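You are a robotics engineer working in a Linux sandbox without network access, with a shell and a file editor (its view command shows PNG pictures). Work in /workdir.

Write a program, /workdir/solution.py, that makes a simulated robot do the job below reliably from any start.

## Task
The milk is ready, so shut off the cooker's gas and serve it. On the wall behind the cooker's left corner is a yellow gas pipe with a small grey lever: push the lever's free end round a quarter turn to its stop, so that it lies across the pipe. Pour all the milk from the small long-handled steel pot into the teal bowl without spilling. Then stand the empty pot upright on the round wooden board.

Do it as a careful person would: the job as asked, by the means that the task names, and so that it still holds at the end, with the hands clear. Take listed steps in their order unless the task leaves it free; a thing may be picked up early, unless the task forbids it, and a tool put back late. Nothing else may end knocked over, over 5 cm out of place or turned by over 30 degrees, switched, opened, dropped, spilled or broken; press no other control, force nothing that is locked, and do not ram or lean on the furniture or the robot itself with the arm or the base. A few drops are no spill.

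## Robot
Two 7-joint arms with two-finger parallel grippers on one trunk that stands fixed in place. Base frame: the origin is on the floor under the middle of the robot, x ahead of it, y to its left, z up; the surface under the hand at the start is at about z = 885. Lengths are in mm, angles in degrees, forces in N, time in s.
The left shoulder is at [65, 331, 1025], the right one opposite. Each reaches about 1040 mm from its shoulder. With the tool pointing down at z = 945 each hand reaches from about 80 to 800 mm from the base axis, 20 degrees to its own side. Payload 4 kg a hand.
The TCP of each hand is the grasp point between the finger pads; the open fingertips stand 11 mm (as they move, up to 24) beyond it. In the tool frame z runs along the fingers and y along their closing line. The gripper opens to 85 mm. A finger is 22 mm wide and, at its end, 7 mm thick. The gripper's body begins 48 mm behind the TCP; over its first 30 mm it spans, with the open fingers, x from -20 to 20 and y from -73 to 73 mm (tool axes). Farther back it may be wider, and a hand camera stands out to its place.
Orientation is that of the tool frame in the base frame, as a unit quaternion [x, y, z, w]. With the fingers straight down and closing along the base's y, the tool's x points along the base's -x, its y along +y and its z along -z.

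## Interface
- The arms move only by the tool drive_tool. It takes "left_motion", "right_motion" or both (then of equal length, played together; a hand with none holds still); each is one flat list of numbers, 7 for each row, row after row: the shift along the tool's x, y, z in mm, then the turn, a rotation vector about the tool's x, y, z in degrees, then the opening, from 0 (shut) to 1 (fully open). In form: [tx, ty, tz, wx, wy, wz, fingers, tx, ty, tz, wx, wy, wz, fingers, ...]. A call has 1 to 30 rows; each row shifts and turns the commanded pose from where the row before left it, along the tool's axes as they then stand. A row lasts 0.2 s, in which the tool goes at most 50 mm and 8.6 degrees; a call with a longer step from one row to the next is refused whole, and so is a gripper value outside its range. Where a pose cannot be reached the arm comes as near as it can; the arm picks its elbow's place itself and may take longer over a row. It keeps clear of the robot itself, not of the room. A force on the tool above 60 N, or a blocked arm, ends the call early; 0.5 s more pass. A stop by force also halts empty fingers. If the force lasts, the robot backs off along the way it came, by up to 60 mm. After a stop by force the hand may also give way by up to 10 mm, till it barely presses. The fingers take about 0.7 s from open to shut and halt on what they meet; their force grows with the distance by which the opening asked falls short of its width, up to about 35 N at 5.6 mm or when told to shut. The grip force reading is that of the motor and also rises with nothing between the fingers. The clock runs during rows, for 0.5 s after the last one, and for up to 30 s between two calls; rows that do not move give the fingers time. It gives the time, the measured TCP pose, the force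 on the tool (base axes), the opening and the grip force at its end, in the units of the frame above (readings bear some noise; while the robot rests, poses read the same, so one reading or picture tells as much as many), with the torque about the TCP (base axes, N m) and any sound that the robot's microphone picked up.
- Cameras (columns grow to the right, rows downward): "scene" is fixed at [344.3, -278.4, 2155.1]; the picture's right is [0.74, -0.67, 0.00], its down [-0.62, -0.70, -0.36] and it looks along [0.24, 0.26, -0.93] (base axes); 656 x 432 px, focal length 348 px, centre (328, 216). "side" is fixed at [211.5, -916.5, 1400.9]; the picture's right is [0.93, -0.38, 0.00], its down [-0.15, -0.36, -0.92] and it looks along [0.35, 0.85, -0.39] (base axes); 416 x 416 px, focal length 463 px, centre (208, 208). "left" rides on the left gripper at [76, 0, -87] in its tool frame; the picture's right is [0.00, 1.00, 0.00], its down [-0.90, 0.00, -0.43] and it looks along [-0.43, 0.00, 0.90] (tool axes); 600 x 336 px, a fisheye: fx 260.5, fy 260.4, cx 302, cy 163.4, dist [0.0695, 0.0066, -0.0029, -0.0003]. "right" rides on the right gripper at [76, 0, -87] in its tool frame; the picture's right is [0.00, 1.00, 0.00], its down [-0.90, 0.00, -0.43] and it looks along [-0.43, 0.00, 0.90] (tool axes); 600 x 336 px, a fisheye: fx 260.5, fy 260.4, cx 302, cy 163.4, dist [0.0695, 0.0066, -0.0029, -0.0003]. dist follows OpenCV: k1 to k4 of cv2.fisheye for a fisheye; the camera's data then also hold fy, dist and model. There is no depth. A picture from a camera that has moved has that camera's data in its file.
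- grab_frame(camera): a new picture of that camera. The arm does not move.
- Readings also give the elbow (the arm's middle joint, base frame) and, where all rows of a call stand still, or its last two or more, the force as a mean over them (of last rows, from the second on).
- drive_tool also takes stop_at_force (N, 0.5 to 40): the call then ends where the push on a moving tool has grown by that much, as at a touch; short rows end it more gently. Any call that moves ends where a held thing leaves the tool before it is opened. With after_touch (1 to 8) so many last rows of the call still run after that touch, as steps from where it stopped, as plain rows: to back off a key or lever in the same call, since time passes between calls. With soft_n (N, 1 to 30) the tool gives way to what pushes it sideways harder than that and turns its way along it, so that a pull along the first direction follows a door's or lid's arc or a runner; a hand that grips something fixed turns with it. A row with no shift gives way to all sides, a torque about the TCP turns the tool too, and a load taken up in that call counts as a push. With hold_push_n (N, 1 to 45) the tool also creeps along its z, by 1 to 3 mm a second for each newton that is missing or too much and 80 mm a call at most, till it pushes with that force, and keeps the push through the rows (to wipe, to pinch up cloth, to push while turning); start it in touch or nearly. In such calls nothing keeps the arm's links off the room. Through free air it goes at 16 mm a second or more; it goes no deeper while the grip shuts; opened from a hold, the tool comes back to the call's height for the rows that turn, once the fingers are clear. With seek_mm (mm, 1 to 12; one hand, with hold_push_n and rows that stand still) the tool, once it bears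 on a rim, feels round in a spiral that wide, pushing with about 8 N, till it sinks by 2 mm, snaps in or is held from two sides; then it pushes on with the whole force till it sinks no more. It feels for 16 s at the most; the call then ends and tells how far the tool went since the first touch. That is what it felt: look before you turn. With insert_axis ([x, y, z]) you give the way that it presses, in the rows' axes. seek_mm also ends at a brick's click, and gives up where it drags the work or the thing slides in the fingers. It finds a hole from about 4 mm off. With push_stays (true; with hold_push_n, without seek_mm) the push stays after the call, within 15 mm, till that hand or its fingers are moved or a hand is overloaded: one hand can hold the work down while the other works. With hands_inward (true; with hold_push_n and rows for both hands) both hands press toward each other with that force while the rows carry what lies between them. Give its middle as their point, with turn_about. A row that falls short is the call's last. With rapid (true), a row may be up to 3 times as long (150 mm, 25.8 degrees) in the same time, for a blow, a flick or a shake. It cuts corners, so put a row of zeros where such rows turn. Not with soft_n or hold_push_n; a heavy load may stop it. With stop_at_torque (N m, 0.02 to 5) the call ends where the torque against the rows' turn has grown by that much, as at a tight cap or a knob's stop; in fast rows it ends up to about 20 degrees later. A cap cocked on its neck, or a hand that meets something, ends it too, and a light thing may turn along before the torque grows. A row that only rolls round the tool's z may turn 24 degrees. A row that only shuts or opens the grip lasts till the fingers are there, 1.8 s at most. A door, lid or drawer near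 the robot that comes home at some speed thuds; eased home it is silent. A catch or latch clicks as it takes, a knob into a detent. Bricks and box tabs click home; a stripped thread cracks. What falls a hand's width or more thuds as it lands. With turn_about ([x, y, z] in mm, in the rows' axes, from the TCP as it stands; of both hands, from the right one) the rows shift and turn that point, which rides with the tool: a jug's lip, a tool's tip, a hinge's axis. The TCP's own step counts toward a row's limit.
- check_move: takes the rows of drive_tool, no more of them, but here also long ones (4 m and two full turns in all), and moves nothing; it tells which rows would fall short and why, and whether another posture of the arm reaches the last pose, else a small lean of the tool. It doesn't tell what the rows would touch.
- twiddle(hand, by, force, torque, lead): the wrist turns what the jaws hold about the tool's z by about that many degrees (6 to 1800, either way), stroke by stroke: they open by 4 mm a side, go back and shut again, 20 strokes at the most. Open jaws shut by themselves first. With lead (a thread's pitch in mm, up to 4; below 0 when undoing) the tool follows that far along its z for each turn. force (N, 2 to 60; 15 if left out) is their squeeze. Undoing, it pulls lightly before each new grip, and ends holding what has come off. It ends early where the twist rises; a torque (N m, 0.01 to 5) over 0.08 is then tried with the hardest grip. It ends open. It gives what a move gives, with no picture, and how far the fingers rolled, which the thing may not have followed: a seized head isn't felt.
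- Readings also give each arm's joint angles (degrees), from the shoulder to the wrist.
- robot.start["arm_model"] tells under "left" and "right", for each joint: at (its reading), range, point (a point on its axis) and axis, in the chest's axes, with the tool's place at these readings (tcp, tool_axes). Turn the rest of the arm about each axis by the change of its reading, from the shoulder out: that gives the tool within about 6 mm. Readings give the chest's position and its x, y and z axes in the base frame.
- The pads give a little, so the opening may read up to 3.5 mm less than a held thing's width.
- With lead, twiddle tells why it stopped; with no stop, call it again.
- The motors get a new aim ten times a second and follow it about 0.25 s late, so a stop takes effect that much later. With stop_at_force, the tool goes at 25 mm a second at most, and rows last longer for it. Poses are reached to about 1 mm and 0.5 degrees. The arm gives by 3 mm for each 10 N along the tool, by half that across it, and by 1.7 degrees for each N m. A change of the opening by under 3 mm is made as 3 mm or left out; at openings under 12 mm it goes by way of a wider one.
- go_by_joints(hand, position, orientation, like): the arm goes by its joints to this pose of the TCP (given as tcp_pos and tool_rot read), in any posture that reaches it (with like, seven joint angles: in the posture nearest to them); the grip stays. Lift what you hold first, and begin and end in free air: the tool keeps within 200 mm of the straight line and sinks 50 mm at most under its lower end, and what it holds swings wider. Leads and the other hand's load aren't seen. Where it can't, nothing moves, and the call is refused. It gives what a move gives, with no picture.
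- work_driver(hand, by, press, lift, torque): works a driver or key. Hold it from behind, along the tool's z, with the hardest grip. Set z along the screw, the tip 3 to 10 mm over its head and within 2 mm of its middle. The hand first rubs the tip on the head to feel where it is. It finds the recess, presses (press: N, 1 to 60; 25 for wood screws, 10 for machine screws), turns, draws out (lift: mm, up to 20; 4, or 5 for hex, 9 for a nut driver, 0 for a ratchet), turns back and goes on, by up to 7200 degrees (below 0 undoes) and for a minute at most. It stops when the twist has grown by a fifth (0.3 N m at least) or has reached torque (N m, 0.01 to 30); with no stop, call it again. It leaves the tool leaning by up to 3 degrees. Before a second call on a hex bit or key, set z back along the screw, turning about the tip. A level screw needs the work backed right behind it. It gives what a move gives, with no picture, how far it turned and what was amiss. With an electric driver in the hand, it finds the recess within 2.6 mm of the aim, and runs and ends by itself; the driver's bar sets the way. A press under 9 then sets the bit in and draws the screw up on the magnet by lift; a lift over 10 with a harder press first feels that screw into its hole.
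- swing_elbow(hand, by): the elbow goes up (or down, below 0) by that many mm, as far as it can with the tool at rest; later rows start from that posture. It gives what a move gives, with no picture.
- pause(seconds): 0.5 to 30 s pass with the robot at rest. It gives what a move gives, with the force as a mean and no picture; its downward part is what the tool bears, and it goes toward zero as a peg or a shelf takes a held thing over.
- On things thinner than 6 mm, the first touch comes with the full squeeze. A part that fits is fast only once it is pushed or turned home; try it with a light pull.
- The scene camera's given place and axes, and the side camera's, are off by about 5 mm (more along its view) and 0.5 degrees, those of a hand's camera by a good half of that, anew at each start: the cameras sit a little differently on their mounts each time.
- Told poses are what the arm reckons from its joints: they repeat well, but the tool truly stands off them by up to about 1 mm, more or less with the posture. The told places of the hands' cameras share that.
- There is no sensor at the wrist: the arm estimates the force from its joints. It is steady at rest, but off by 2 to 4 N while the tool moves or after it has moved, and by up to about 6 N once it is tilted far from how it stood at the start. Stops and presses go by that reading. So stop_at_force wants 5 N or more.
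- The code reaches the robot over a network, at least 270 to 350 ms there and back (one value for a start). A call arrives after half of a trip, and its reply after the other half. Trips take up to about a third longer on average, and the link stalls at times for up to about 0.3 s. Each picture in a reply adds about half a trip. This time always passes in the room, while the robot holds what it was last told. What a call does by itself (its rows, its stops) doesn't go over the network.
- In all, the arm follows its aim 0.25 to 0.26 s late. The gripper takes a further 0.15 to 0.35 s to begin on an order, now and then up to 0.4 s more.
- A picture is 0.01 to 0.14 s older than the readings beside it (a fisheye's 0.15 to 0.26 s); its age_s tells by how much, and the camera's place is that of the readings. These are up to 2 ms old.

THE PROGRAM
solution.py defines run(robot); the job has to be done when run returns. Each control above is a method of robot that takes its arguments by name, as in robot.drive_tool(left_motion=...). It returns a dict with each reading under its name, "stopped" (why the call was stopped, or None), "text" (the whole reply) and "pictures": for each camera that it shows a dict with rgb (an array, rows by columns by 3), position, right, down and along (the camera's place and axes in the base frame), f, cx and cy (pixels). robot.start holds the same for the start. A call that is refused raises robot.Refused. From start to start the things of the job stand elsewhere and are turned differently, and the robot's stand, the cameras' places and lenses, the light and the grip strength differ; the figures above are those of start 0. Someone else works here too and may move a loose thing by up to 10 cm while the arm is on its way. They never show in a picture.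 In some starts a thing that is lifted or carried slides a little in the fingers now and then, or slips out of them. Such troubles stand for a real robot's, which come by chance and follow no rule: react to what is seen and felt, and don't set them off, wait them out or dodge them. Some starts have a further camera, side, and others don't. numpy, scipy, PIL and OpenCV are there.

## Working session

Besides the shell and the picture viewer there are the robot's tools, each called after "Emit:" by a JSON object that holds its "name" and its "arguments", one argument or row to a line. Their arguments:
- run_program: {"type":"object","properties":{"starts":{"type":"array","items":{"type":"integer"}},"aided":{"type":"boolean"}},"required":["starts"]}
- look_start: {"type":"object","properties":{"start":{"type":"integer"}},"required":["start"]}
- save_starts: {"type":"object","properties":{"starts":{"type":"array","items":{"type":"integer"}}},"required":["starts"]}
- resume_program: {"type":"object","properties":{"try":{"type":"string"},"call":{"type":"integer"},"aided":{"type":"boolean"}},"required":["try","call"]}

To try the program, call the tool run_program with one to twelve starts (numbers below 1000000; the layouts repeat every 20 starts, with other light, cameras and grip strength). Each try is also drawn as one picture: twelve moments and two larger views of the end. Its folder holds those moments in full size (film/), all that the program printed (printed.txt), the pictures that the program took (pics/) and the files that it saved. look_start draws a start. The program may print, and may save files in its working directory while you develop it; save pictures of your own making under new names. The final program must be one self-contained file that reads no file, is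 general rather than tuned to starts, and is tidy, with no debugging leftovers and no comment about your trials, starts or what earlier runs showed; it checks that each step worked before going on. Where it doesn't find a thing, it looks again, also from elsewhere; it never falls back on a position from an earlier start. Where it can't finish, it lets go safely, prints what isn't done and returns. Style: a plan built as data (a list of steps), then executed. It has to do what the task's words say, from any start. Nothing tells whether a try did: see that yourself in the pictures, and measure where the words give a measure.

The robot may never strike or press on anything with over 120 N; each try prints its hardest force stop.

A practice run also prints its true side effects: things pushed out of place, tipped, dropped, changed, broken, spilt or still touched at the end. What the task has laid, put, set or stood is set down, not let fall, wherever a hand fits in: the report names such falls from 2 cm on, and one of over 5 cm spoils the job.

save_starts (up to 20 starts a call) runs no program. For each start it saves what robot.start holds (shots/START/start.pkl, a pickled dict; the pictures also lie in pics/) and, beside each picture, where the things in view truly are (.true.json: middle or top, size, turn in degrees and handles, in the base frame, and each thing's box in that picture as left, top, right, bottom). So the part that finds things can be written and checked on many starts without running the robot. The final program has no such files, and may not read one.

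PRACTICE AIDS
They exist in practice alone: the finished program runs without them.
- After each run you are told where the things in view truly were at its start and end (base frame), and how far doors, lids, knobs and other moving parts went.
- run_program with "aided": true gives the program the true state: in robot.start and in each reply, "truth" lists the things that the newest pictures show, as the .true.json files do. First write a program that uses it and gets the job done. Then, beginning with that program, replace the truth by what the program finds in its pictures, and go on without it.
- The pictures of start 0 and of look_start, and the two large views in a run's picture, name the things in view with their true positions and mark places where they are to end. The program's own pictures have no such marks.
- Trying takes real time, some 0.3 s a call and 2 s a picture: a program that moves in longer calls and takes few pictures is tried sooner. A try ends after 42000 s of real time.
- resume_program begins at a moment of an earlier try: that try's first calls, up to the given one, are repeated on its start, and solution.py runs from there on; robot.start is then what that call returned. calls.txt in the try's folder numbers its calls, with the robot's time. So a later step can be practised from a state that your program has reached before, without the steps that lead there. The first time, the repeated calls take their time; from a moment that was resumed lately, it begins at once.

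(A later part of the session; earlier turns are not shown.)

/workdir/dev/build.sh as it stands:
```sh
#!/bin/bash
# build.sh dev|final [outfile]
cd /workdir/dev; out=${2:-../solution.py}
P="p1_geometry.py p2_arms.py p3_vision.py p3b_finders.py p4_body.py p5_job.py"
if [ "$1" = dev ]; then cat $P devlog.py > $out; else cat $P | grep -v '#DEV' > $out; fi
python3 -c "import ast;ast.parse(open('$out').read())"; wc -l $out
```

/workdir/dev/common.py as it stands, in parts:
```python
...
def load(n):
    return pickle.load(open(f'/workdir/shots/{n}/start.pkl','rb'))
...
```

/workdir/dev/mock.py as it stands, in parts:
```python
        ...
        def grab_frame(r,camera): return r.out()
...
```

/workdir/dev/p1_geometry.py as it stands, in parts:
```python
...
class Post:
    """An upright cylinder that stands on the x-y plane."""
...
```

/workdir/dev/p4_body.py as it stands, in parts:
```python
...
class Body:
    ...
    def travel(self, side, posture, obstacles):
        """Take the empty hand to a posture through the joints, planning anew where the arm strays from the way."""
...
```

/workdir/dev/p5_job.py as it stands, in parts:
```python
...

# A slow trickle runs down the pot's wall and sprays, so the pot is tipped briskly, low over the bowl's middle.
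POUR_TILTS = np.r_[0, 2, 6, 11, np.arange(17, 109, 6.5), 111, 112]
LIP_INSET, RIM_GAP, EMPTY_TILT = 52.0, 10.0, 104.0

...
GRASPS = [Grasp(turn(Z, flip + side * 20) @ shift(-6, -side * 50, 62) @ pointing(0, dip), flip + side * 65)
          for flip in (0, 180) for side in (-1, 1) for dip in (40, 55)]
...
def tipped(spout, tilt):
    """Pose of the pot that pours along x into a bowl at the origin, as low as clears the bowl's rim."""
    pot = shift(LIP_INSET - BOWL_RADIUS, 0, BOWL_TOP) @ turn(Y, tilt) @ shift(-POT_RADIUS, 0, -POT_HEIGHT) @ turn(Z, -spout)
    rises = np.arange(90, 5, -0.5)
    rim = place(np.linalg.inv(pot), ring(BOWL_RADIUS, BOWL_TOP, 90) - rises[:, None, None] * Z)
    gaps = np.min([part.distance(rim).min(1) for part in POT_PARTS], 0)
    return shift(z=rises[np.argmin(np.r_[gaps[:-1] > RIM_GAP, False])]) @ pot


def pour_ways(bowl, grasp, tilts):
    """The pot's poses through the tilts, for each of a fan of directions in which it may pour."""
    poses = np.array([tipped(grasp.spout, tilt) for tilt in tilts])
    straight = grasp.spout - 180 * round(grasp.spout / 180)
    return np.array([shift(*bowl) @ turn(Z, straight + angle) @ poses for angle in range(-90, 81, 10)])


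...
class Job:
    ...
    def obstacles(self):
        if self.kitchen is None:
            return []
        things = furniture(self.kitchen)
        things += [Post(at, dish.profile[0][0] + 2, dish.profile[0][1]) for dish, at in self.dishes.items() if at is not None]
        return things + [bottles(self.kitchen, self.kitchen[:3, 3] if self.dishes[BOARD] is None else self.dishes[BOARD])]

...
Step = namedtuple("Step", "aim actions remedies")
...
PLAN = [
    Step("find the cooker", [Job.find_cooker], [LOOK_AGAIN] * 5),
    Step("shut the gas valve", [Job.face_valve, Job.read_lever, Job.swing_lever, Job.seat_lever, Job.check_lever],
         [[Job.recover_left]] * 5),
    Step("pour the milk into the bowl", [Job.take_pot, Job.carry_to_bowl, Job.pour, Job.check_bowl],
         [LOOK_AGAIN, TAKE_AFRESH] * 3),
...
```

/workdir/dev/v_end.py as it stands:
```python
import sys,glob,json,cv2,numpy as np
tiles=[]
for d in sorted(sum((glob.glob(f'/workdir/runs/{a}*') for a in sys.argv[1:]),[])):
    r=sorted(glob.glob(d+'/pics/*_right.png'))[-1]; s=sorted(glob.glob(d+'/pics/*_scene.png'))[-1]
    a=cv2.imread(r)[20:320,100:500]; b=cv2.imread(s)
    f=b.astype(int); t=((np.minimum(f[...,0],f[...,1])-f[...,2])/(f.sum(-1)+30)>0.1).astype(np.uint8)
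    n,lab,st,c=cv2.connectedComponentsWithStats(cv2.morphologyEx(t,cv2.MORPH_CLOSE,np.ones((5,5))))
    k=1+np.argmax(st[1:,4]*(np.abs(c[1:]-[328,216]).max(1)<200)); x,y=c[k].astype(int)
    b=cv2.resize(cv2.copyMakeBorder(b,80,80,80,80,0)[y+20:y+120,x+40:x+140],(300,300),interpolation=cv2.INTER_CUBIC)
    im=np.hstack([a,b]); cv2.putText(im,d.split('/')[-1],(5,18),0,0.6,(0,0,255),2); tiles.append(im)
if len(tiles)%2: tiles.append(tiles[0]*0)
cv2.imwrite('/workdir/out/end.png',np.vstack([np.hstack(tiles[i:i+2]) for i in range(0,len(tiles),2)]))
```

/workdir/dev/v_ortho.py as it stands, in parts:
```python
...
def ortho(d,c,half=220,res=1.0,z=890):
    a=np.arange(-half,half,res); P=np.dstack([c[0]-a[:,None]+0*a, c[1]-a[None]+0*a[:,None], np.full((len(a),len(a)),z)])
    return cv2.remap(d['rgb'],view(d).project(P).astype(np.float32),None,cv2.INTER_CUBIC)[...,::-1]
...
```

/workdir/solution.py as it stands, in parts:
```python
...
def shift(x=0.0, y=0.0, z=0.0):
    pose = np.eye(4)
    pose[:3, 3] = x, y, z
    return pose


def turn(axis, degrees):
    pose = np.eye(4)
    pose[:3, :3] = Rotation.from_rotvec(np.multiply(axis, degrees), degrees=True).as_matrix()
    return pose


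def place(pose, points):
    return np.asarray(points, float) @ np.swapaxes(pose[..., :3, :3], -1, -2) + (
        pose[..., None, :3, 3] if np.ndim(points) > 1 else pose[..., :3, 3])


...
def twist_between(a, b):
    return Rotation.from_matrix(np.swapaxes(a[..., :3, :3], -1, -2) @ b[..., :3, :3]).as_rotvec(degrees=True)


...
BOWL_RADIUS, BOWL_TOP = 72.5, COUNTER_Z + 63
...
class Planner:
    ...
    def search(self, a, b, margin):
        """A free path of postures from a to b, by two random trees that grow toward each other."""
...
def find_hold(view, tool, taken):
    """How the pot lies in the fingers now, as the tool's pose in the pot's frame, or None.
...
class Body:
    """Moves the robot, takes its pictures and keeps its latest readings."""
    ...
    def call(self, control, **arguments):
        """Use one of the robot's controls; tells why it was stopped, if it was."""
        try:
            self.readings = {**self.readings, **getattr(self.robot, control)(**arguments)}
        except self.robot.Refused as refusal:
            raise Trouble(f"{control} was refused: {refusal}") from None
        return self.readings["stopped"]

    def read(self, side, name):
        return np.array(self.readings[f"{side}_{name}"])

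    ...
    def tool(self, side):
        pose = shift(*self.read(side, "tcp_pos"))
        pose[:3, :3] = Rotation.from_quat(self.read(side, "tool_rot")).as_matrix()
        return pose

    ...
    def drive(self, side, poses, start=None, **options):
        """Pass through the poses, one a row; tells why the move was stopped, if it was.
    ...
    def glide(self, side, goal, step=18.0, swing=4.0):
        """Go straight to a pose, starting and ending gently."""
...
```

View /workdir/out/o.png

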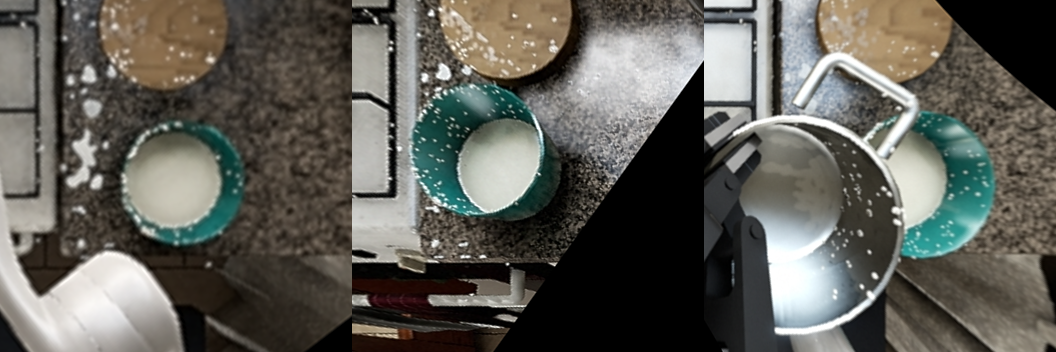

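```bash
cd /workdir; for d in runs/023_*; do python3 - $d <<'EOF'
import sys,re
d=sys.argv[1]; L=open(d+'/log.txt').read().split('>> pour')[1].split('\n')
t=int(L[2].split()[0]); C=[l.split() for l in open(d+'/calls.txt') if l[0].isdigit()]
i=min(range(len(C)),key=lambda k:abs(float(C[k][1])-t)+(C[k][3]!='drive_tool')*9)
print(d,'call',C[i][0],'dur',round(float(C[i][1])-float(C[i-1][1]),1),'grab',round(float(C[i+1][1])-float(C[i][1]),1),re.search(r'q\[.*?\]',L[1]).group(),re.search(r'q\[.*?\]',L[2]).group(),L[4][30:])
EOF
done
cat > dev/e8.py <<'EOF'


def NOTE(*a, **k): pass
LOG = NOTE
find_camera_mount = lambda v, t: np.array([76, 0, -87.])
def run(robot):
    import pickle
    class S(dict):
        def __missing__(s, k): return robot.grab_frame(camera=k)['pictures'][k]
    body = Body.__new__(Body); body.robot, body.readings = robot, robot.start
    body.opening = dict(left=1., right=0.); body.mounts = dict(right=np.array([76, 0, -87.])); body.scene_correction = np.eye(4)
    D = []
    def look(cam):
        v = body.look(cam); D.append(dict(rgb=v.rgb.astype(np.uint8), view={k: getattr(v, k) for k in ('position', 'axes', 'focus', 'centre', 'bend')})); return v
    grasp = GRASPS[GI]; hold = find_hold(look('right'), body.tool('right'), grasp.hold)
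    pot = body.tool('right') @ np.linalg.inv(hold)
    ways = pour_ways(np.array([*BOWL_AT, 0]), grasp, POUR_TILTS)
    way = ways[np.argmin([np.linalg.norm(twist_between(pot, w[0])) for w in ways])]
    body.glide('right', shift(z=12) @ way[0] @ hold, 6, 2)
    body.glide('right', way[0] @ hold, 6, 2)
    t = body.readings['time_s']; body.drive('right', way[1:] @ hold, **OPT); print('pour took', body.readings['time_s'] - t, body.readings['stopped'], body.read('right', 'contact_force'))
    look('right'); body.call('pause', seconds=2)
    body.glide('right', shift(z=8) @ way[-1] @ hold)
    body.drive('right', shift(z=8) @ way[-2::-1] @ hold, **OPT)
    body.glide('right', shift(150, 300, 60) @ way[0] @ hold, 15, 3)
    look('scene'); look('right')
    pickle.dump(D, open('looks.pkl', 'wb'))
EOF
cd dev; python3 - <<'EOF'
p=open('p5_job.py').read()
p=p.replace("""LIP_INSET, RIM_GAP, EMPTY_TILT = 52.0, 10.0, 104.0""","""LIP_INSETS = {60: 82.0, 90: 52.0}
RIM_GAP, EMPTY_TILT = 10.0, 104.0""")
p=p.replace("""    pot = shift(LIP_INSET - BOWL_RADIUS, 0, BOWL_TOP) @ turn(Y, tilt)""","""    inset = np.interp(tilt, list(LIP_INSETS), list(LIP_INSETS.values()))
    pot = shift(inset - BOWL_RADIUS, 0, BOWL_TOP) @ turn(Y, tilt)""")
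open('p5_job.py','w').write(p)
EOF
./build.sh final; python3 - <<'EOF'
exec(open('/workdir/solution.py').read())
print([(g.spout, round(np.degrees(np.arcsin(-g.hold[2,2])))) for g in GRASPS])
for ins in ({60:52.},{60:82.,90:52.}):
    LIP_INSETS=ins
    for t in POUR_TILTS[4::2]:
        P=tipped(-65,t)@turn(Z,-65); lip=place(P,np.array([52,0,65.])); foot=place(P,np.array([52,0,0.]))
        print(int(t),(lip[[0,2]]-[0,BOWL_TOP]).round(),(foot[[0,2]]-[0,BOWL_TOP]).round(),end=' | ')
    print()
EOF
```

```text
runs/023_start40 call 64 dur 5.2 grab 0.3 q[  -1   22  -42  100   48   82 -126] q[-63  33   4 134 -74  93  28] lt 111.0 slid [ 1.  -1.1  0.1] 
runs/023_start41 call 64 dur 5.0 grab 0.3 q[  46   10   11  110   36   68 -111] q[ 65 -78  93 131 -15  36 -36] lt 113.0 slid [ 0.6  0.5 -0.4] 
runs/023_start44 call 63 dur 5.2 grab 0.4 q[  -5   24  -22   92   42   83 -120] q[-69  31  15 132 -76  95  24] lt 108.0 slid [-1.5 -3.2  1.3] 
runs/023_start46 call 69 dur 5.1 grab 0.3 q[  -1   14  -31  108   47   67 -109] q[-66  39  -6 114 -67  94  17] lt 108.0 slid [ 2.9 -2.9 -1.2] 
runs/023_start47 call 63 dur 4.9 grab 0.3 q[  23   12  -16  109   40   75 -124] q[ 52 -75  92 141 -23  28 -28] lt 110.0 slid [ 0.4 -1.8 -1.8] 
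runs/023_start51 call 62 dur 4.8 grab 0.3 q[  -6   42  -56   80 -119 -102   49] q[-104   75  -88  137 -110    7   53] lt 109.0 slid [ 0.6 -1.7 -1.3] 
runs/023_start56 call 72 dur 4.8 grab 0.4 q[-36  31 -56  95  65  72 -99] q[-90  88 -95  73   7  69 -55] lt 109.0 slid [-0.5 -2.6 -0.6] 
runs/023_start57 call 69 dur 5.3 grab 0.3 q[  14   28   -9   85   40   78 -114] q[-65  33  -6 132 -88  83  26] lt 109.0 slid [-1.4 -5.4  0.5] 
1089 ../solution.py
[(-65, 40), (-65, 55), (65, 40), (65, 55), (115, 40), (115, 55), (245, 40), (245, 55)]
17 [-20.  66.] [-40.   4.] | 30 [-20.  60.] [-53.   4.] | 43 [-20.  55.] [-65.   7.] | 56 [-20.  46.] [-74.  10.] | 69 [-20.  30.] [-81.   7.] | 82 [-20.  20.] [-85.  11.] | 95 [-20.  18.] [-85.  24.] | 108 [-21.  16.] [-82.  36.] | 112 [-20.  16.] [-81.  40.] | 
17 [10. 60.] [-10.  -3.] | 30 [10. 50.] [-23.  -6.] | 43 [10. 40.] [-35.  -8.] | 56 [10. 30.] [-44.  -6.] | 69 [ 0. 26.] [-60.   3.] | 82 [-12.  20.] [-77.  11.] | 95 [-20.  18.] [-85.  24.] | 108 [-21.  16.] [-82.  36.] | 112 [-20.  16.] [-81.  40.] | 
```

```bash
cd /workdir/dev; cat > exp.sh <<'EOF'
#!/bin/bash
# exp.sh 'python settings'
cd /workdir/dev; ./build.sh final >/dev/null; cat e8.py >> ../solution.py; printf 'OPT={}\n%s\n' "$1" >> ../solution.py
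EOF
chmod +x exp.sh; cat > v_exp.py <<'EOF'
import sys,pickle,cv2,numpy as np,v_ortho as V
rows=[]
for a in sys.argv[1:]:
    r,c=a.split(':'); D=pickle.load(open(f'/workdir/runs/{r}/looks.pkl','rb')); c=eval(c)
    im=np.hstack([V.ortho(D[-2],c,180,1.25),V.ortho(D[-1],c,180,1.25)]); cv2.putText(im,r,(5,18),0,0.6,(0,0,255),2); rows.append(im)
if len(rows)%2 and len(rows)>1: rows.append(rows[0]*0)
cv2.imwrite('/workdir/out/o.png',np.vstack([np.hstack(rows[i:i+2]) for i in range(0,len(rows),2)]))
EOF
./exp.sh 'GI=1; BOWL_AT=(382.3,-486.1)'; sed -n 58,64p ../runs/023_start44/calls.txt
```

```text
58 115.5 s grab_frame
59 123.7 s drive_tool
60 124.0 s grab_frame
61 124.6 s grab_frame
62 127.5 s drive_tool
63 132.7 s drive_tool
64 133.1 s grab_frame
```

Emit:
{"name": "resume_program", "arguments": {
  "try": "023_start44",
  "call": 59
}}

```text
start 44: the program crashed; ended at 149 s after 9 calls; force stops 0; side effects: small pot is still touched; picture: runs/024_start44/film.png
truly, at the start (base frame, mm): cooker gas valve middle [778.0, 460.0, 1035.0], turned to 90.0 degrees (shut 0.0, open 90.0); small pot middle [635.0, -90.0, 948.0], turned 0.0 degrees; bowl middle [382.0, -482.0, 922.0], turned -18.0 degrees; round serving board middle [615.0, -319.0, 898.0], turned 84.0 degrees; kettle lid middle [407.0, 193.0, 1022.0], turned 80.0 degrees; stove kettle middle [405.0, 180.0, 1002.0], turned 80.0 degrees; front left burner knob middle [240.0, 180.0, 815.0], turned to 0.0 degrees (shut 0.0, open 160.0); front right burner knob middle [240.0, -150.0, 815.0], turned to 0.0 degrees (shut 0.0, open 160.0); back left burner knob middle [240.0, 110.0, 815.0], turned to 0.0 degrees (shut 0.0, open 160.0); ignition button middle [246.0, -80.0, 815.0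], slid to -0.0 (shut 0.0, open 4.0); oven knob middle [240.0, 265.0, 815.0], turned to 0.0 degrees (shut 0.0, open 210.0); back right burner knob middle [240.0, 15.0, 815.0], turned to 0.0 degrees (shut 0.0, open 160.0)
truly, at the end (base frame, mm): cooker gas valve middle [778.0, 445.0, 1020.0], turned to -0.0 degrees (shut 0.0, open 90.0); small pot middle [547.0, -183.0, 1054.0], turned -72.0 degrees; bowl middle [382.0, -482.0, 922.0], turned -18.0 degrees; round serving board middle [615.0, -319.0, 898.0], turned 84.0 degrees; right french door middle [444.0, 555.0, 972.0], turned to 96.0 degrees (shut 0.0, open 100.0); oil bottle middle [745.0, -440.0, 1005.0], turned -90.0 degrees; kettle lid middle [407.0, 193.0, 1022.0], turned 80.0 degrees; vinegar bottle middle [745.0, -510.0, 1000.0], turned -80.0 degrees; stove kettle middle [405.0, 180.0, 1002.0], turned 80.0 degrees; front right burner knob middle [240.0, -150.0, 815.0], turned to 0.0 degrees (shut 0.0, open 160.0)
truly, parts that move: cooker gas valve turns from 0 (shut) to 90 (open) degrees: 90 at the start, -0 to 90 on the way, -0 at the end; front left burner knob turns from 0 (shut) to 160 (open) degrees: 0 at the start, 0 to 0 on the way, 0 at the end; front right burner knob turns from 0 (shut) to 160 (open) degrees: 0 at the start, 0 to 0 on the way, 0 at the end; back left burner knob turns from 0 (shut) to 160 (open) degrees: 0 at the start, 0 to 0 on the way, 0 at the end; ignition button slides from 0 (shut) to 4 (open) mm: -0 at the start, -0 to -0 on the way, -0 at the end; oven knob turns from 0 (shut) to 210 (open) degrees: 0 at the start, 0 to 0 on the way, 0 at the end; back right burner knob turns from 0 (shut) to 160 (open) degrees: 0 at the start, 0 to 0 on the way, 0 at the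 end; right french door turns from 0 (shut) to 100 (open) degrees: 96 at the start, 96 to 96 on the way, 96 at the end
pour took 5.099999999999994 None [ 1.   0.7 -0.7]
Traceback (most recent call last):
  File "solution.py", line 1114, in run
    body.glide('right', shift(150, 300, 60) @ way[0] @ hold, 15, 3)
    ~~~~~~~~~~^^^^^^^^^^^^^^^^^^^^^^^^^^^^^^^^^^^^^^^^^^^^^^^^^^^^^
  File "solution.py", line 661, in glide
    self.follow(side, [blend(start, goal, (call + share) / calls) for share in shares])
    ~~~~~~~~~~~^^^^^^^^^^^^^^^^^^^^^^^^^^^^^^^^^^^^^^^^^^^^^^^^^^^^^^^^^^^^^^^^^^^^^^^^
  File "solution.py", line 652, in follow
    raise Trouble(f"the {side} arm fell short")
<run_path>.Trouble: the right arm fell short
```

```bash
cd /workdir/dev; python3 v_exp.py '024_start44:(382,-482)'
```

```text
Traceback (most recent call last):
  File "/workdir/dev/v_exp.py", line 4, in <module>
    r,c=a.split(':'); D=pickle.load(open(f'/workdir/runs/{r}/looks.pkl','rb')); c=eval(c)
                                    ~~~~^^^^^^^^^^^^^^^^^^^^^^^^^^^^^^^^^^^^^
FileNotFoundError: [Errno 2] No such file or directory: '/workdir/runs/024_start44/looks.pkl'
```

View /workdir/out/o.png

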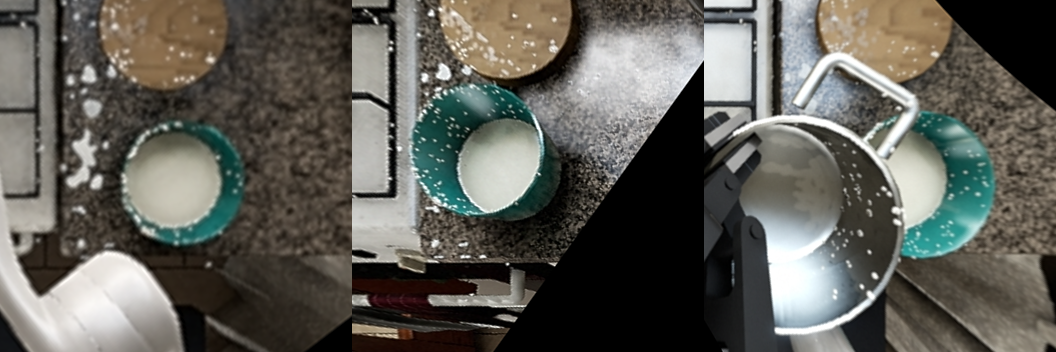

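```bash
cd /workdir; ls runs/024_start44/film; python3 -c "
import cv2
a=cv2.imread('runs/024_start44/film.png'); print(a.shape)
import glob
f=sorted(glob.glob('runs/024_start44/film/*'))[-1]; b=cv2.imread(f); print(b.shape); cv2.imwrite('out/o.png',b)
"; sed -i "s/    body.glide('right', shift(150, 300, 60) @ way\[0\] @ hold, 15, 3)/    body.glide('right', shift(0, 0, 60) @ way[0] @ hold, 15, 3); body.drive('right', [blend(body.tool('right'), shift(190, 130, 80) @ way[0] @ hold, k \/ 16) for k in range(1, 17)])/" dev/e8.py
```

```text
00_0s.png
01_13s.png
02_24s.png
03_30s.png
04_41s.png
05_53s.png
06_83s.png
07_95s.png
08_110s.png
09_115s.png
10_133s.png
11_149s.png
(1000, 1280, 3)
(400, 640, 3)
```

View /workdir/out/o.png

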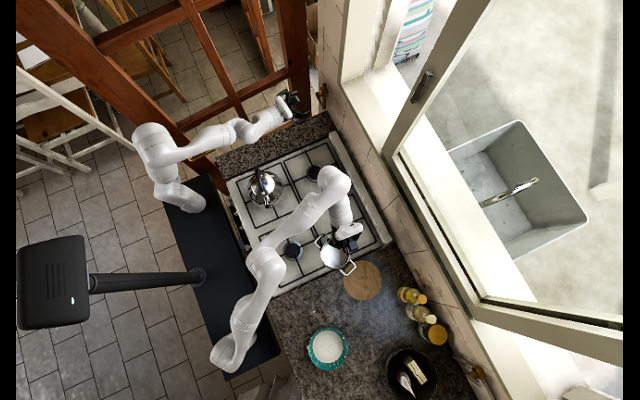

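```bash
cd /workdir; cat > dev/v_film.py <<'EOF'
import sys,glob,cv2,numpy as np
tiles=[]
for d in sorted(sum((glob.glob(f'/workdir/runs/{a}*') for a in sys.argv[1:]),[])):
    best=None
    for fn in sorted(glob.glob(d+'/film/*'))[-2:]:
        b=cv2.imread(fn); f=b.astype(int); t=((np.minimum(f[...,0],f[...,1])-f[...,2])/(f.sum(-1)+30)>0.13)&(f[...,1]>f[...,0]-8)
        t[:150]=0; n,lab,st,c=cv2.connectedComponentsWithStats(cv2.morphologyEx(t.astype(np.uint8),cv2.MORPH_CLOSE,np.ones((9,9))))
        if n>1:
            k=1+np.argmax(st[1:,4]); area=t[lab==k].sum()
            if best is None or area>best[0]*0.8: best=(area,b,st[k,:2]+st[k,2:4]//2)
    if best is None: print('no bowl',d); continue
    _,b,(x,y)=best
    im=cv2.resize(cv2.copyMakeBorder(b,80,80,80,80,0)[y+25:y+135,x+25:x+135],(275,275),interpolation=cv2.INTER_CUBIC)
    cv2.putText(im,d.split('/')[-1],(5,18),0,0.6,(0,0,255),2); tiles.append(im)
w=min(4,len(tiles)); tiles+=[tiles[0]*0]*(-len(tiles)%w)
cv2.imwrite('/workdir/out/o.png',np.vstack([np.hstack(tiles[i:i+w]) for i in range(0,len(tiles),w)]))
EOF
python3 dev/v_film.py 023_start44 024
```

```text
(no output)
```

View /workdir/out/o.png

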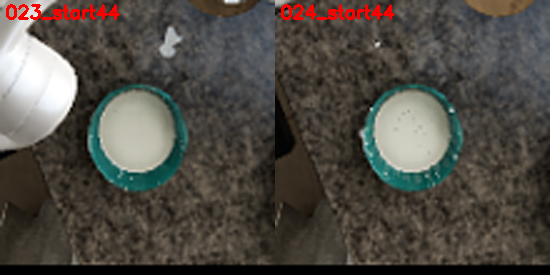

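```bash
cd /workdir/dev; python3 - <<'EOF'
p=open('p5_job.py').read()
p=p.replace("LIP_INSETS = {60: 82.0, 90: 52.0}","LIP_INSETS = {48: 78.0, 74: 52.0}")
p=p.replace("""# A slow trickle runs down the pot's wall and sprays, so the pot is tipped briskly, low over the bowl's middle.
""","""# A slow trickle runs down the pot's wall, so the pot is tipped briskly and low. Its lip starts far enough in from
# the bowl's rim (LIP_INSETS, by tilt) for its foot to be over the bowl too, and draws back as the stream grows.
""")
open('p5_job.py','w').write(p)
d=open('devlog.py').read()
d+='''
def _away(job):
    try: job.body.travel('right', np.array(job.body.robot.start['right_joint angles']), job.obstacles() + [Post(job.pot[:3, 3], 90, 990)]); job.body.call('pause', seconds=15)
    except Trouble as t: print('epilogue', t)
PLAN.append(Step('epilogue', [_away], [[]]))
'''
open('devlog.py','w').write(d)
EOF
./build.sh dev
```

```text
1138 ../solution.py
```

Emit:
{"name": "run_program", "arguments": {
  "starts": [42,43,45,48,49,50]
}}

```text
start 42: the program ran to its end; ended at 211 s after 95 calls; force stops 0; side effects: none; picture: runs/025_start42/film.png
truly, at the start (base frame, mm): cooker gas valve middle [878.0, 460.0, 1035.0], turned to 90.0 degrees (shut 0.0, open 90.0); small pot middle [735.0, -90.0, 948.0], turned 0.0 degrees; bowl middle [476.0, -501.0, 922.0], turned 36.0 degrees; round serving board middle [701.0, -376.0, 898.0], turned -90.0 degrees; french door lever middle [270.0, 526.0, 930.0], turned to -0.0 degrees (shut 0.0, open 40.0); kettle lid middle [507.0, 193.0, 1022.0], turned 80.0 degrees; stove kettle middle [505.0, 180.0, 1002.0], turned 80.0 degrees; ignition button middle [346.0, -80.0, 815.0], slid to -0.0 (shut 0.0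, open 4.0); front right burner knob middle [340.0, -150.0, 815.0], turned to 0.0 degrees (shut 0.0, open 160.0); back right burner knob middle [340.0, 15.0, 815.0], turned to 0.0 degrees (shut 0.0, open 160.0); right french door middle [544.0, 555.0, 972.0], turned to 96.0 degrees (shut 0.0, open 100.0); back left burner knob middle [340.0, 110.0, 815.0], turned to 0.0 degrees (shut 0.0, open 160.0)
truly, at the end (base frame, mm): cooker gas valve middle [878.0, 445.0, 1020.0], turned to -0.0 degrees (shut 0.0, open 90.0); small pot middle [705.0, -375.0, 939.0], turned 1.0 degrees; bowl middle [476.0, -501.0, 922.0], turned 35.0 degrees; round serving board middle [701.0, -376.0, 898.0], turned -90.0 degrees; right french door middle [544.0, 555.0, 972.0], turned to 96.0 degrees (shut 0.0, open 100.0); kettle lid middle [507.0, 193.0, 1022.0], turned 80.0 degrees; stove kettle middle [505.0, 180.0, 1002.0], turned 80.0 degrees; ignition button middle [346.0, -80.0, 815.0], slid to -0.0 (shut 0.0, open 4.0); front right burner knob middle [340.0, -150.0, 815.0], turned to 0.0 degrees (shut 0.0, open 160.0); back right burner knob middle [340.0, 15.0, 815.0], turned to 0.0 degrees (shut 0.0, open 160.0); back left burner knob middle [340.0, 110.0, 815.0], turned to 0.0 degrees (shut 0.0, open 160.0)
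truly, parts that move: cooker gas valve turns from 0 (shut) to 90 (open) degrees: 90 at the start, -0 to 90 on the way, -0 at the end; french door lever turns from 0 (shut) to 40 (open) degrees: -0 at the start, -0 to -0 on the way, -0 at the end; ignition button slides from 0 (shut) to 4 (open) mm: -0 at the start, -0 to -0 on the way, -0 at the end; front right burner knob turns from 0 (shut) to 160 (open) degrees: 0 at the start, 0 to 0 on the way, 0 at the end; back right burner knob turns from 0 (shut) to 160 (open) degrees: 0 at the start, 0 to 0 on the way, 0 at the end; right french door turns from 0 (shut) to 100 (open) degrees: 96 at the start, 96 to 96 on the way, 96 at the end; back left burner knob turns from 0 (shut) to 160 (open) degrees: 0 at the start, 0 to 0 on the way, 0 at the end; front left burner knob turns from 0 (shut) to 160 (open) degrees: 0 at the start, 0 to 0 on the way, 0 at the end
done: find the cooker
done: shut the gas valve
done: pour the milk into the bowl
done: stand the pot on the board
done: epilogue

start 43: the program ran to its end; ended at 208 s after 96 calls; force stops 0; side effects: none; picture: runs/025_start43/film.png
truly, at the start (base frame, mm): cooker gas valve middle [878.0, 460.0, 1035.0], turned to 90.0 degrees (shut 0.0, open 90.0); small pot middle [735.0, -90.0, 948.0], turned 0.0 degrees; bowl middle [377.0, -330.0, 922.0], turned -90.0 degrees; round serving board middle [558.0, -427.0, 898.0], turned 88.0 degrees; french door lever middle [270.0, 526.0, 930.0], turned to -0.0 degrees (shut 0.0, open 40.0); front right burner knob middle [340.0, -150.0, 815.0], turned to 0.0 degrees (shut 0.0, open 160.0); ignition button middle [346.0, -80.0, 815.0], slid to -0.0 (shut 0.0, open 4.0); right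 french door middle [544.0, 555.0, 972.0], turned to 96.0 degrees (shut 0.0, open 100.0); kettle lid middle [507.0, 193.0, 1022.0], turned 80.0 degrees; back right burner knob middle [340.0, 15.0, 815.0], turned to 0.0 degrees (shut 0.0, open 160.0); stove kettle middle [505.0, 180.0, 1002.0], turned 80.0 degrees
truly, at the end (base frame, mm): cooker gas valve middle [878.0, 445.0, 1020.0], turned to -0.0 degrees (shut 0.0, open 90.0); small pot middle [560.0, -426.0, 939.0], turned -15.0 degrees; bowl middle [377.0, -330.0, 922.0], turned -90.0 degrees; round serving board middle [558.0, -427.0, 898.0], turned 88.0 degrees; right french door middle [544.0, 555.0, 972.0], turned to 96.0 degrees (shut 0.0, open 100.0); kettle lid middle [507.0, 193.0, 1022.0], turned 80.0 degrees; front right burner knob middle [340.0, -150.0, 815.0], turned to 0.0 degrees (shut 0.0, open 160.0); stove kettle middle [505.0, 180.0, 1002.0], turned 80.0 degrees; ignition button middle [346.0, -80.0, 815.0], slid to -0.0 (shut 0.0, open 4.0); back right burner knob middle [340.0, 15.0, 815.0], turned to 0.0 degrees (shut 0.0, open 160.0)
truly, parts that move: cooker gas valve turns from 0 (shut) to 90 (open) degrees: 90 at the start, -0 to 90 on the way, -0 at the end; french door lever turns from 0 (shut) to 40 (open) degrees: -0 at the start, -0 to -0 on the way, -0 at the end; front right burner knob turns from 0 (shut) to 160 (open) degrees: 0 at the start, 0 to 0 on the way, 0 at the end; ignition button slides from 0 (shut) to 4 (open) mm: -0 at the start, -0 to -0 on the way, -0 at the end; right french door turns from 0 (shut) to 100 (open) degrees: 96 at the start, 96 to 96 on the way, 96 at the end; back right burner knob turns from 0 (shut) to 160 (open) degrees: 0 at the start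, 0 to 0 on the way, 0 at the end; back left burner knob turns from 0 (shut) to 160 (open) degrees: 0 at the start, 0 to 0 on the way, 0 at the end; pot curtain slides from 0 (shut) to 43 (open) mm: 0 at the start, 0 to 0 on the way, 0 at the end
done: find the cooker
done: shut the gas valve
done: pour the milk into the bowl
done: stand the pot on the board
done: epilogue

start 45: the program ran to its end; ended at 220 s after 102 calls; force stops 0; side effects: none; picture: runs/025_start45/film.png
truly, at the start (base frame, mm): cooker gas valve middle [878.0, 460.0, 1035.0], turned to 90.0 degrees (shut 0.0, open 90.0); small pot middle [735.0, -90.0, 948.0], turned 0.0 degrees; bowl middle [378.0, -330.0, 922.0], turned -90.0 degrees; round serving board middle [565.0, -415.0, 898.0], turned 7.0 degrees; french door lever middle [270.0, 526.0, 930.0], turned to -0.0 degrees (shut 0.0, open 40.0); front right burner knob middle [340.0, -150.0, 815.0], turned to 0.0 degrees (shut 0.0, open 160.0); right french door middle [544.0, 555.0, 972.0], turned to 96.0 degrees (shut 0.0, open 100.0); ignition button middle [346.0, -80.0, 815.0], slid to -0.0 (shut 0.0, open 4.0); kettle lid middle [507.0, 193.0, 1022.0], turned 80.0 degrees; stove kettle middle [505.0, 180.0, 1002.0], turned 80.0 degrees; back right burner knob middle [340.0, 15.0, 815.0], turned to 0.0 degrees (shut 0.0, open 160.0)
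truly, at the end (base frame, mm): cooker gas valve middle [878.0, 445.0, 1020.0], turned to -0.0 degrees (shut 0.0, open 90.0); small pot middle [571.0, -421.0, 939.0], turned 0.0 degrees; bowl middle [378.0, -330.0, 922.0], turned -90.0 degrees; round serving board middle [565.0, -415.0, 898.0], turned 7.0 degrees; right french door middle [544.0, 555.0, 972.0], turned to 96.0 degrees (shut 0.0, open 100.0); kettle lid middle [507.0, 193.0, 1022.0], turned 80.0 degrees; stove kettle middle [505.0, 180.0, 1002.0], turned 80.0 degrees; front right burner knob middle [340.0, -150.0, 815.0], turned to 0.0 degrees (shut 0.0, open 160.0); ignition button middle [346.0, -80.0, 815.0], slid to -0.0 (shut 0.0, open 4.0); back right burner knob middle [340.0, 15.0, 815.0], turned to 0.0 degrees (shut 0.0, open 160.0)
truly, parts that move: cooker gas valve turns from 0 (shut) to 90 (open) degrees: 90 at the start, -0 to 90 on the way, -0 at the end; french door lever turns from 0 (shut) to 40 (open) degrees: -0 at the start, -0 to -0 on the way, -0 at the end; front right burner knob turns from 0 (shut) to 160 (open) degrees: 0 at the start, 0 to 0 on the way, 0 at the end; right french door turns from 0 (shut) to 100 (open) degrees: 96 at the start, 96 to 96 on the way, 96 at the end; ignition button slides from 0 (shut) to 4 (open) mm: -0 at the start, -0 to -0 on the way, -0 at the end; back right burner knob turns from 0 (shut) to 160 (open) degrees: 0 at the start, 0 to 0 on the way, 0 at the end; back left burner knob turns from 0 (shut) to 160 (open) degrees: 0 at the start, 0 to 0 on the way, 0 at the end; detergent pump slides from 0 (shut) to 12 (open) mm: -0 at the start, -0 to -0 on the way, -0 at the end
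done: find the cooker
done: shut the gas valve
done: pour the milk into the bowl
done: stand the pot on the board
done: epilogue

start 48: the program ran to its end; ended at 217 s after 102 calls; force stops 0; side effects: none; picture: runs/025_start48/film.png
truly, at the start (base frame, mm): cooker gas valve middle [928.0, 410.0, 1035.0], turned to 90.0 degrees (shut 0.0, open 90.0); small pot middle [785.0, -140.0, 948.0], turned 0.0 degrees; bowl middle [446.0, -435.0, 922.0], turned 2.0 degrees; round serving board middle [625.0, -431.0, 898.0], turned -97.0 degrees; right french door middle [594.0, 505.0, 972.0], turned to 96.0 degrees (shut 0.0, open 100.0); french door lever middle [320.0, 476.0, 930.0], turned to -0.0 degrees (shut 0.0, open 40.0); ignition button middle [396.0, -130.0, 815.0], slid to -0.0 (shut 0.0, open 4.0); front right burner knob middle [390.0, -200.0, 815.0], turned to 0.0 degrees (shut 0.0, open 160.0); back right burner knob middle [390.0, -35.0, 815.0], turned to 0.0 degrees (shut 0.0, open 160.0); kettle lid middle [557.0, 143.0, 1022.0], turned 80.0 degrees; stove kettle middle [555.0, 130.0, 1002.0], turned 80.0 degrees; back left burner knob middle [390.0, 60.0, 815.0], turned to 0.0 degrees (shut 0.0, open 160.0)
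truly, at the end (base frame, mm): cooker gas valve middle [928.0, 395.0, 1020.0], turned to -0.0 degrees (shut 0.0, open 90.0); small pot middle [628.0, -429.0, 939.0], turned -16.0 degrees; bowl middle [446.0, -435.0, 922.0], turned 2.0 degrees; round serving board middle [625.0, -431.0, 898.0], turned -97.0 degrees; right french door middle [594.0, 505.0, 972.0], turned to 96.0 degrees (shut 0.0, open 100.0); kettle lid middle [557.0, 143.0, 1022.0], turned 80.0 degrees; stove kettle middle [555.0, 130.0, 1002.0], turned 80.0 degrees; ignition button middle [396.0, -130.0, 815.0], slid to -0.0 (shut 0.0, open 4.0); front right burner knob middle [390.0, -200.0, 815.0], turned to 0.0 degrees (shut 0.0, open 160.0); back right burner knob middle [390.0, -35.0, 815.0], turned to 0.0 degrees (shut 0.0, open 160.0); back left burner knob middle [390.0, 60.0, 815.0], turned to 0.0 degrees (shut 0.0, open 160.0)
truly, parts that move: cooker gas valve turns from 0 (shut) to 90 (open) degrees: 90 at the start, -0 to 90 on the way, -0 at the end; right french door turns from 0 (shut) to 100 (open) degrees: 96 at the start, 96 to 96 on the way, 96 at the end; french door lever turns from 0 (shut) to 40 (open) degrees: -0 at the start, -0 to -0 on the way, -0 at the end; ignition button slides from 0 (shut) to 4 (open) mm: -0 at the start, -0 to -0 on the way, -0 at the end; front right burner knob turns from 0 (shut) to 160 (open) degrees: 0 at the start, 0 to 0 on the way, 0 at the end; back right burner knob turns from 0 (shut) to 160 (open) degrees: 0 at the start, 0 to 0 on the way, 0 at the end; back left burner knob turns from 0 (shut) to 160 (open) degrees: 0 at the start, 0 to 0 on the way, 0 at the end; front left burner knob turns from 0 (shut) to 160 (open) degrees: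 0 at the start, 0 to 0 on the way, 0 at the end
done: find the cooker
done: shut the gas valve
done: pour the milk into the bowl
done: stand the pot on the board
done: epilogue

start 49: the program ran to its end; ended at 304 s after 122 calls; force stops 0; side effects: none; picture: runs/025_start49/film.png
truly, at the start (base frame, mm): cooker gas valve middle [928.0, 410.0, 1035.0], turned to 90.0 degrees (shut 0.0, open 90.0); small pot middle [785.0, -140.0, 948.0], turned 0.0 degrees; bowl middle [523.0, -492.0, 922.0], turned 67.0 degrees; round serving board middle [717.0, -444.0, 898.0], turned 95.0 degrees; french door lever middle [320.0, 476.0, 930.0], turned to -0.0 degrees (shut 0.0, open 40.0); kettle lid middle [557.0, 143.0, 1022.0], turned 80.0 degrees; ignition button middle [396.0, -130.0, 815.0], slid to -0.0 (shut 0.0, open 4.0); stove kettle middle [555.0, 130.0, 1002.0], turned 80.0 degrees; back right burner knob middle [390.0, -35.0, 815.0], turned to 0.0 degrees (shut 0.0, open 160.0); front right burner knob middle [390.0, -200.0, 815.0], turned to 0.0 degrees (shut 0.0, open 160.0); back left burner knob middle [390.0, 60.0, 815.0], turned to 0.0 degrees (shut 0.0, open 160.0); right french door middle [594.0, 505.0, 972.0], turned to 96.0 degrees (shut 0.0, open 100.0)
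truly, at the end (base frame, mm): cooker gas valve middle [928.0, 395.0, 1020.0], turned to -0.0 degrees (shut 0.0, open 90.0); small pot middle [785.0, -140.0, 948.0], turned 0.0 degrees; bowl middle [523.0, -492.0, 922.0], turned 67.0 degrees; round serving board middle [717.0, -444.0, 898.0], turned 95.0 degrees; right french door middle [594.0, 505.0, 972.0], turned to 96.0 degrees (shut 0.0, open 100.0); oil bottle middle [869.0, -490.0, 1005.0], turned -90.0 degrees; kettle lid middle [557.0, 143.0, 1022.0], turned 80.0 degrees; vinegar bottle middle [869.0, -560.0, 1000.0], turned -80.0 degrees; stove kettle middle [555.0, 130.0, 1002.0], turned 80.0 degrees; front right burner knob middle [390.0, -200.0, 815.0], turned to 0.0 degrees (shut 0.0, open 160.0); ignition button middle [396.0, -130.0, 815.0], slid to -0.0 (shut 0.0, open 4.0)
truly, parts that move: cooker gas valve turns from 0 (shut) to 90 (open) degrees: 90 at the start, -0 to 90 on the way, -0 at the end; french door lever turns from 0 (shut) to 40 (open) degrees: -0 at the start, -0 to -0 on the way, -0 at the end; ignition button slides from 0 (shut) to 4 (open) mm: -0 at the start, -0 to -0 on the way, -0 at the end; back right burner knob turns from 0 (shut) to 160 (open) degrees: 0 at the start, 0 to 0 on the way, 0 at the end; front right burner knob turns from 0 (shut) to 160 (open) degrees: 0 at the start, 0 to 0 on the way, 0 at the end; back left burner knob turns from 0 (shut) to 160 (open) degrees: 0 at the start, 0 to 0 on the way, 0 at the end; right french door turns from 0 (shut) to 100 (open) degrees: 96 at the start, 96 to 96 on the way, 96 at the end; front left burner knob turns from 0 (shut) to 160 (open) degrees: 0 at the start, 0 to 0 on the way, 0 at the end
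done: find the cooker
done: shut the gas valve
  trouble: the pot is not to be seen from close by
  trouble: the pot is not to be seen from close by
  trouble: the pot is not to be seen from close by
  trouble: the pot is not to be seen from close by
  trouble: the pot is not to be seen from close by
  trouble: the pot is not to be seen from close by
not done: pour the milk into the bowl; stand the pot on the board; epilogue

start 50: the program ran to its end; ended at 246 s after 111 calls; force stops 0; side effects: none; picture: runs/025_start50/film.png
truly, at the start (base frame, mm): cooker gas valve middle [828.0, 460.0, 1035.0], turned to 90.0 degrees (shut 0.0, open 90.0); small pot middle [685.0, -90.0, 948.0], turned 0.0 degrees; bowl middle [364.0, -383.0, 922.0], turned -117.0 degrees; round serving board middle [699.0, -314.0, 898.0], turned -92.0 degrees; kettle lid middle [457.0, 193.0, 1022.0], turned 80.0 degrees; stove kettle middle [455.0, 180.0, 1002.0], turned 80.0 degrees; front left burner knob middle [290.0, 180.0, 815.0], turned to 0.0 degrees (shut 0.0, open 160.0); back left burner knob middle [290.0, 110.0, 815.0], turned to 0.0 degrees (shut 0.0, open 160.0); ignition button middle [296.0, -80.0, 815.0], slid to -0.0 (shut 0.0, open 4.0); front right burner knob middle [290.0, -150.0, 815.0], turned to 0.0 degrees (shut 0.0, open 160.0); oven knob middle [290.0, 265.0, 815.0], turned to 0.0 degrees (shut 0.0, open 210.0); back right burner knob middle [290.0, 15.0, 815.0], turned to 0.0 degrees (shut 0.0, open 160.0)
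truly, at the end (base frame, mm): cooker gas valve middle [828.0, 445.0, 1020.0], turned to -0.0 degrees (shut 0.0, open 90.0); small pot middle [704.0, -313.0, 939.0], turned -13.0 degrees; bowl middle [364.0, -383.0, 922.0], turned -117.0 degrees; round serving board middle [699.0, -314.0, 898.0], turned -92.0 degrees; right french door middle [494.0, 555.0, 972.0], turned to 96.0 degrees (shut 0.0, open 100.0); kettle lid middle [457.0, 193.0, 1022.0], turned 80.0 degrees; stove kettle middle [455.0, 180.0, 1002.0], turned 80.0 degrees; ignition button middle [296.0, -80.0, 815.0], slid to -0.0 (shut 0.0, open 4.0); front right burner knob middle [290.0, -150.0, 815.0], turned to 0.0 degrees (shut 0.0, open 160.0); back right burner knob middle [290.0, 15.0, 815.0], turned to 0.0 degrees (shut 0.0, open 160.0); back left burner knob middle [290.0, 110.0, 815.0], turned to 0.0 degrees (shut 0.0, open 160.0)
truly, parts that move: cooker gas valve turns from 0 (shut) to 90 (open) degrees: 90 at the start, -0 to 90 on the way, -0 at the end; front left burner knob turns from 0 (shut) to 160 (open) degrees: 0 at the start, 0 to 0 on the way, 0 at the end; back left burner knob turns from 0 (shut) to 160 (open) degrees: 0 at the start, 0 to 0 on the way, 0 at the end; ignition button slides from 0 (shut) to 4 (open) mm: -0 at the start, -0 to -0 on the way, -0 at the end; front right burner knob turns from 0 (shut) to 160 (open) degrees: 0 at the start, 0 to 0 on the way, 0 at the end; oven knob turns from 0 (shut) to 210 (open) degrees: 0 at the start, 0 to 0 on the way, 0 at the end; back right burner knob turns from 0 (shut) to 160 (open) degrees: 0 at the start, 0 to 0 on the way, 0 at the end; right french door turns from 0 (shut) to 100 (open) degrees: 96 at the start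, 96 to 96 on the way, 96 at the end
done: find the cooker
done: shut the gas valve
  trouble: the right arm was stopped: stopped in row 7 (right hand): the held thing left the tool; the commanded pose is now the measured one
done: pour the milk into the bowl
done: stand the pot on the board
done: epilogue
```

```bash
cd /workdir; python3 dev/v_film.py 025
```

```text
(no output)
```

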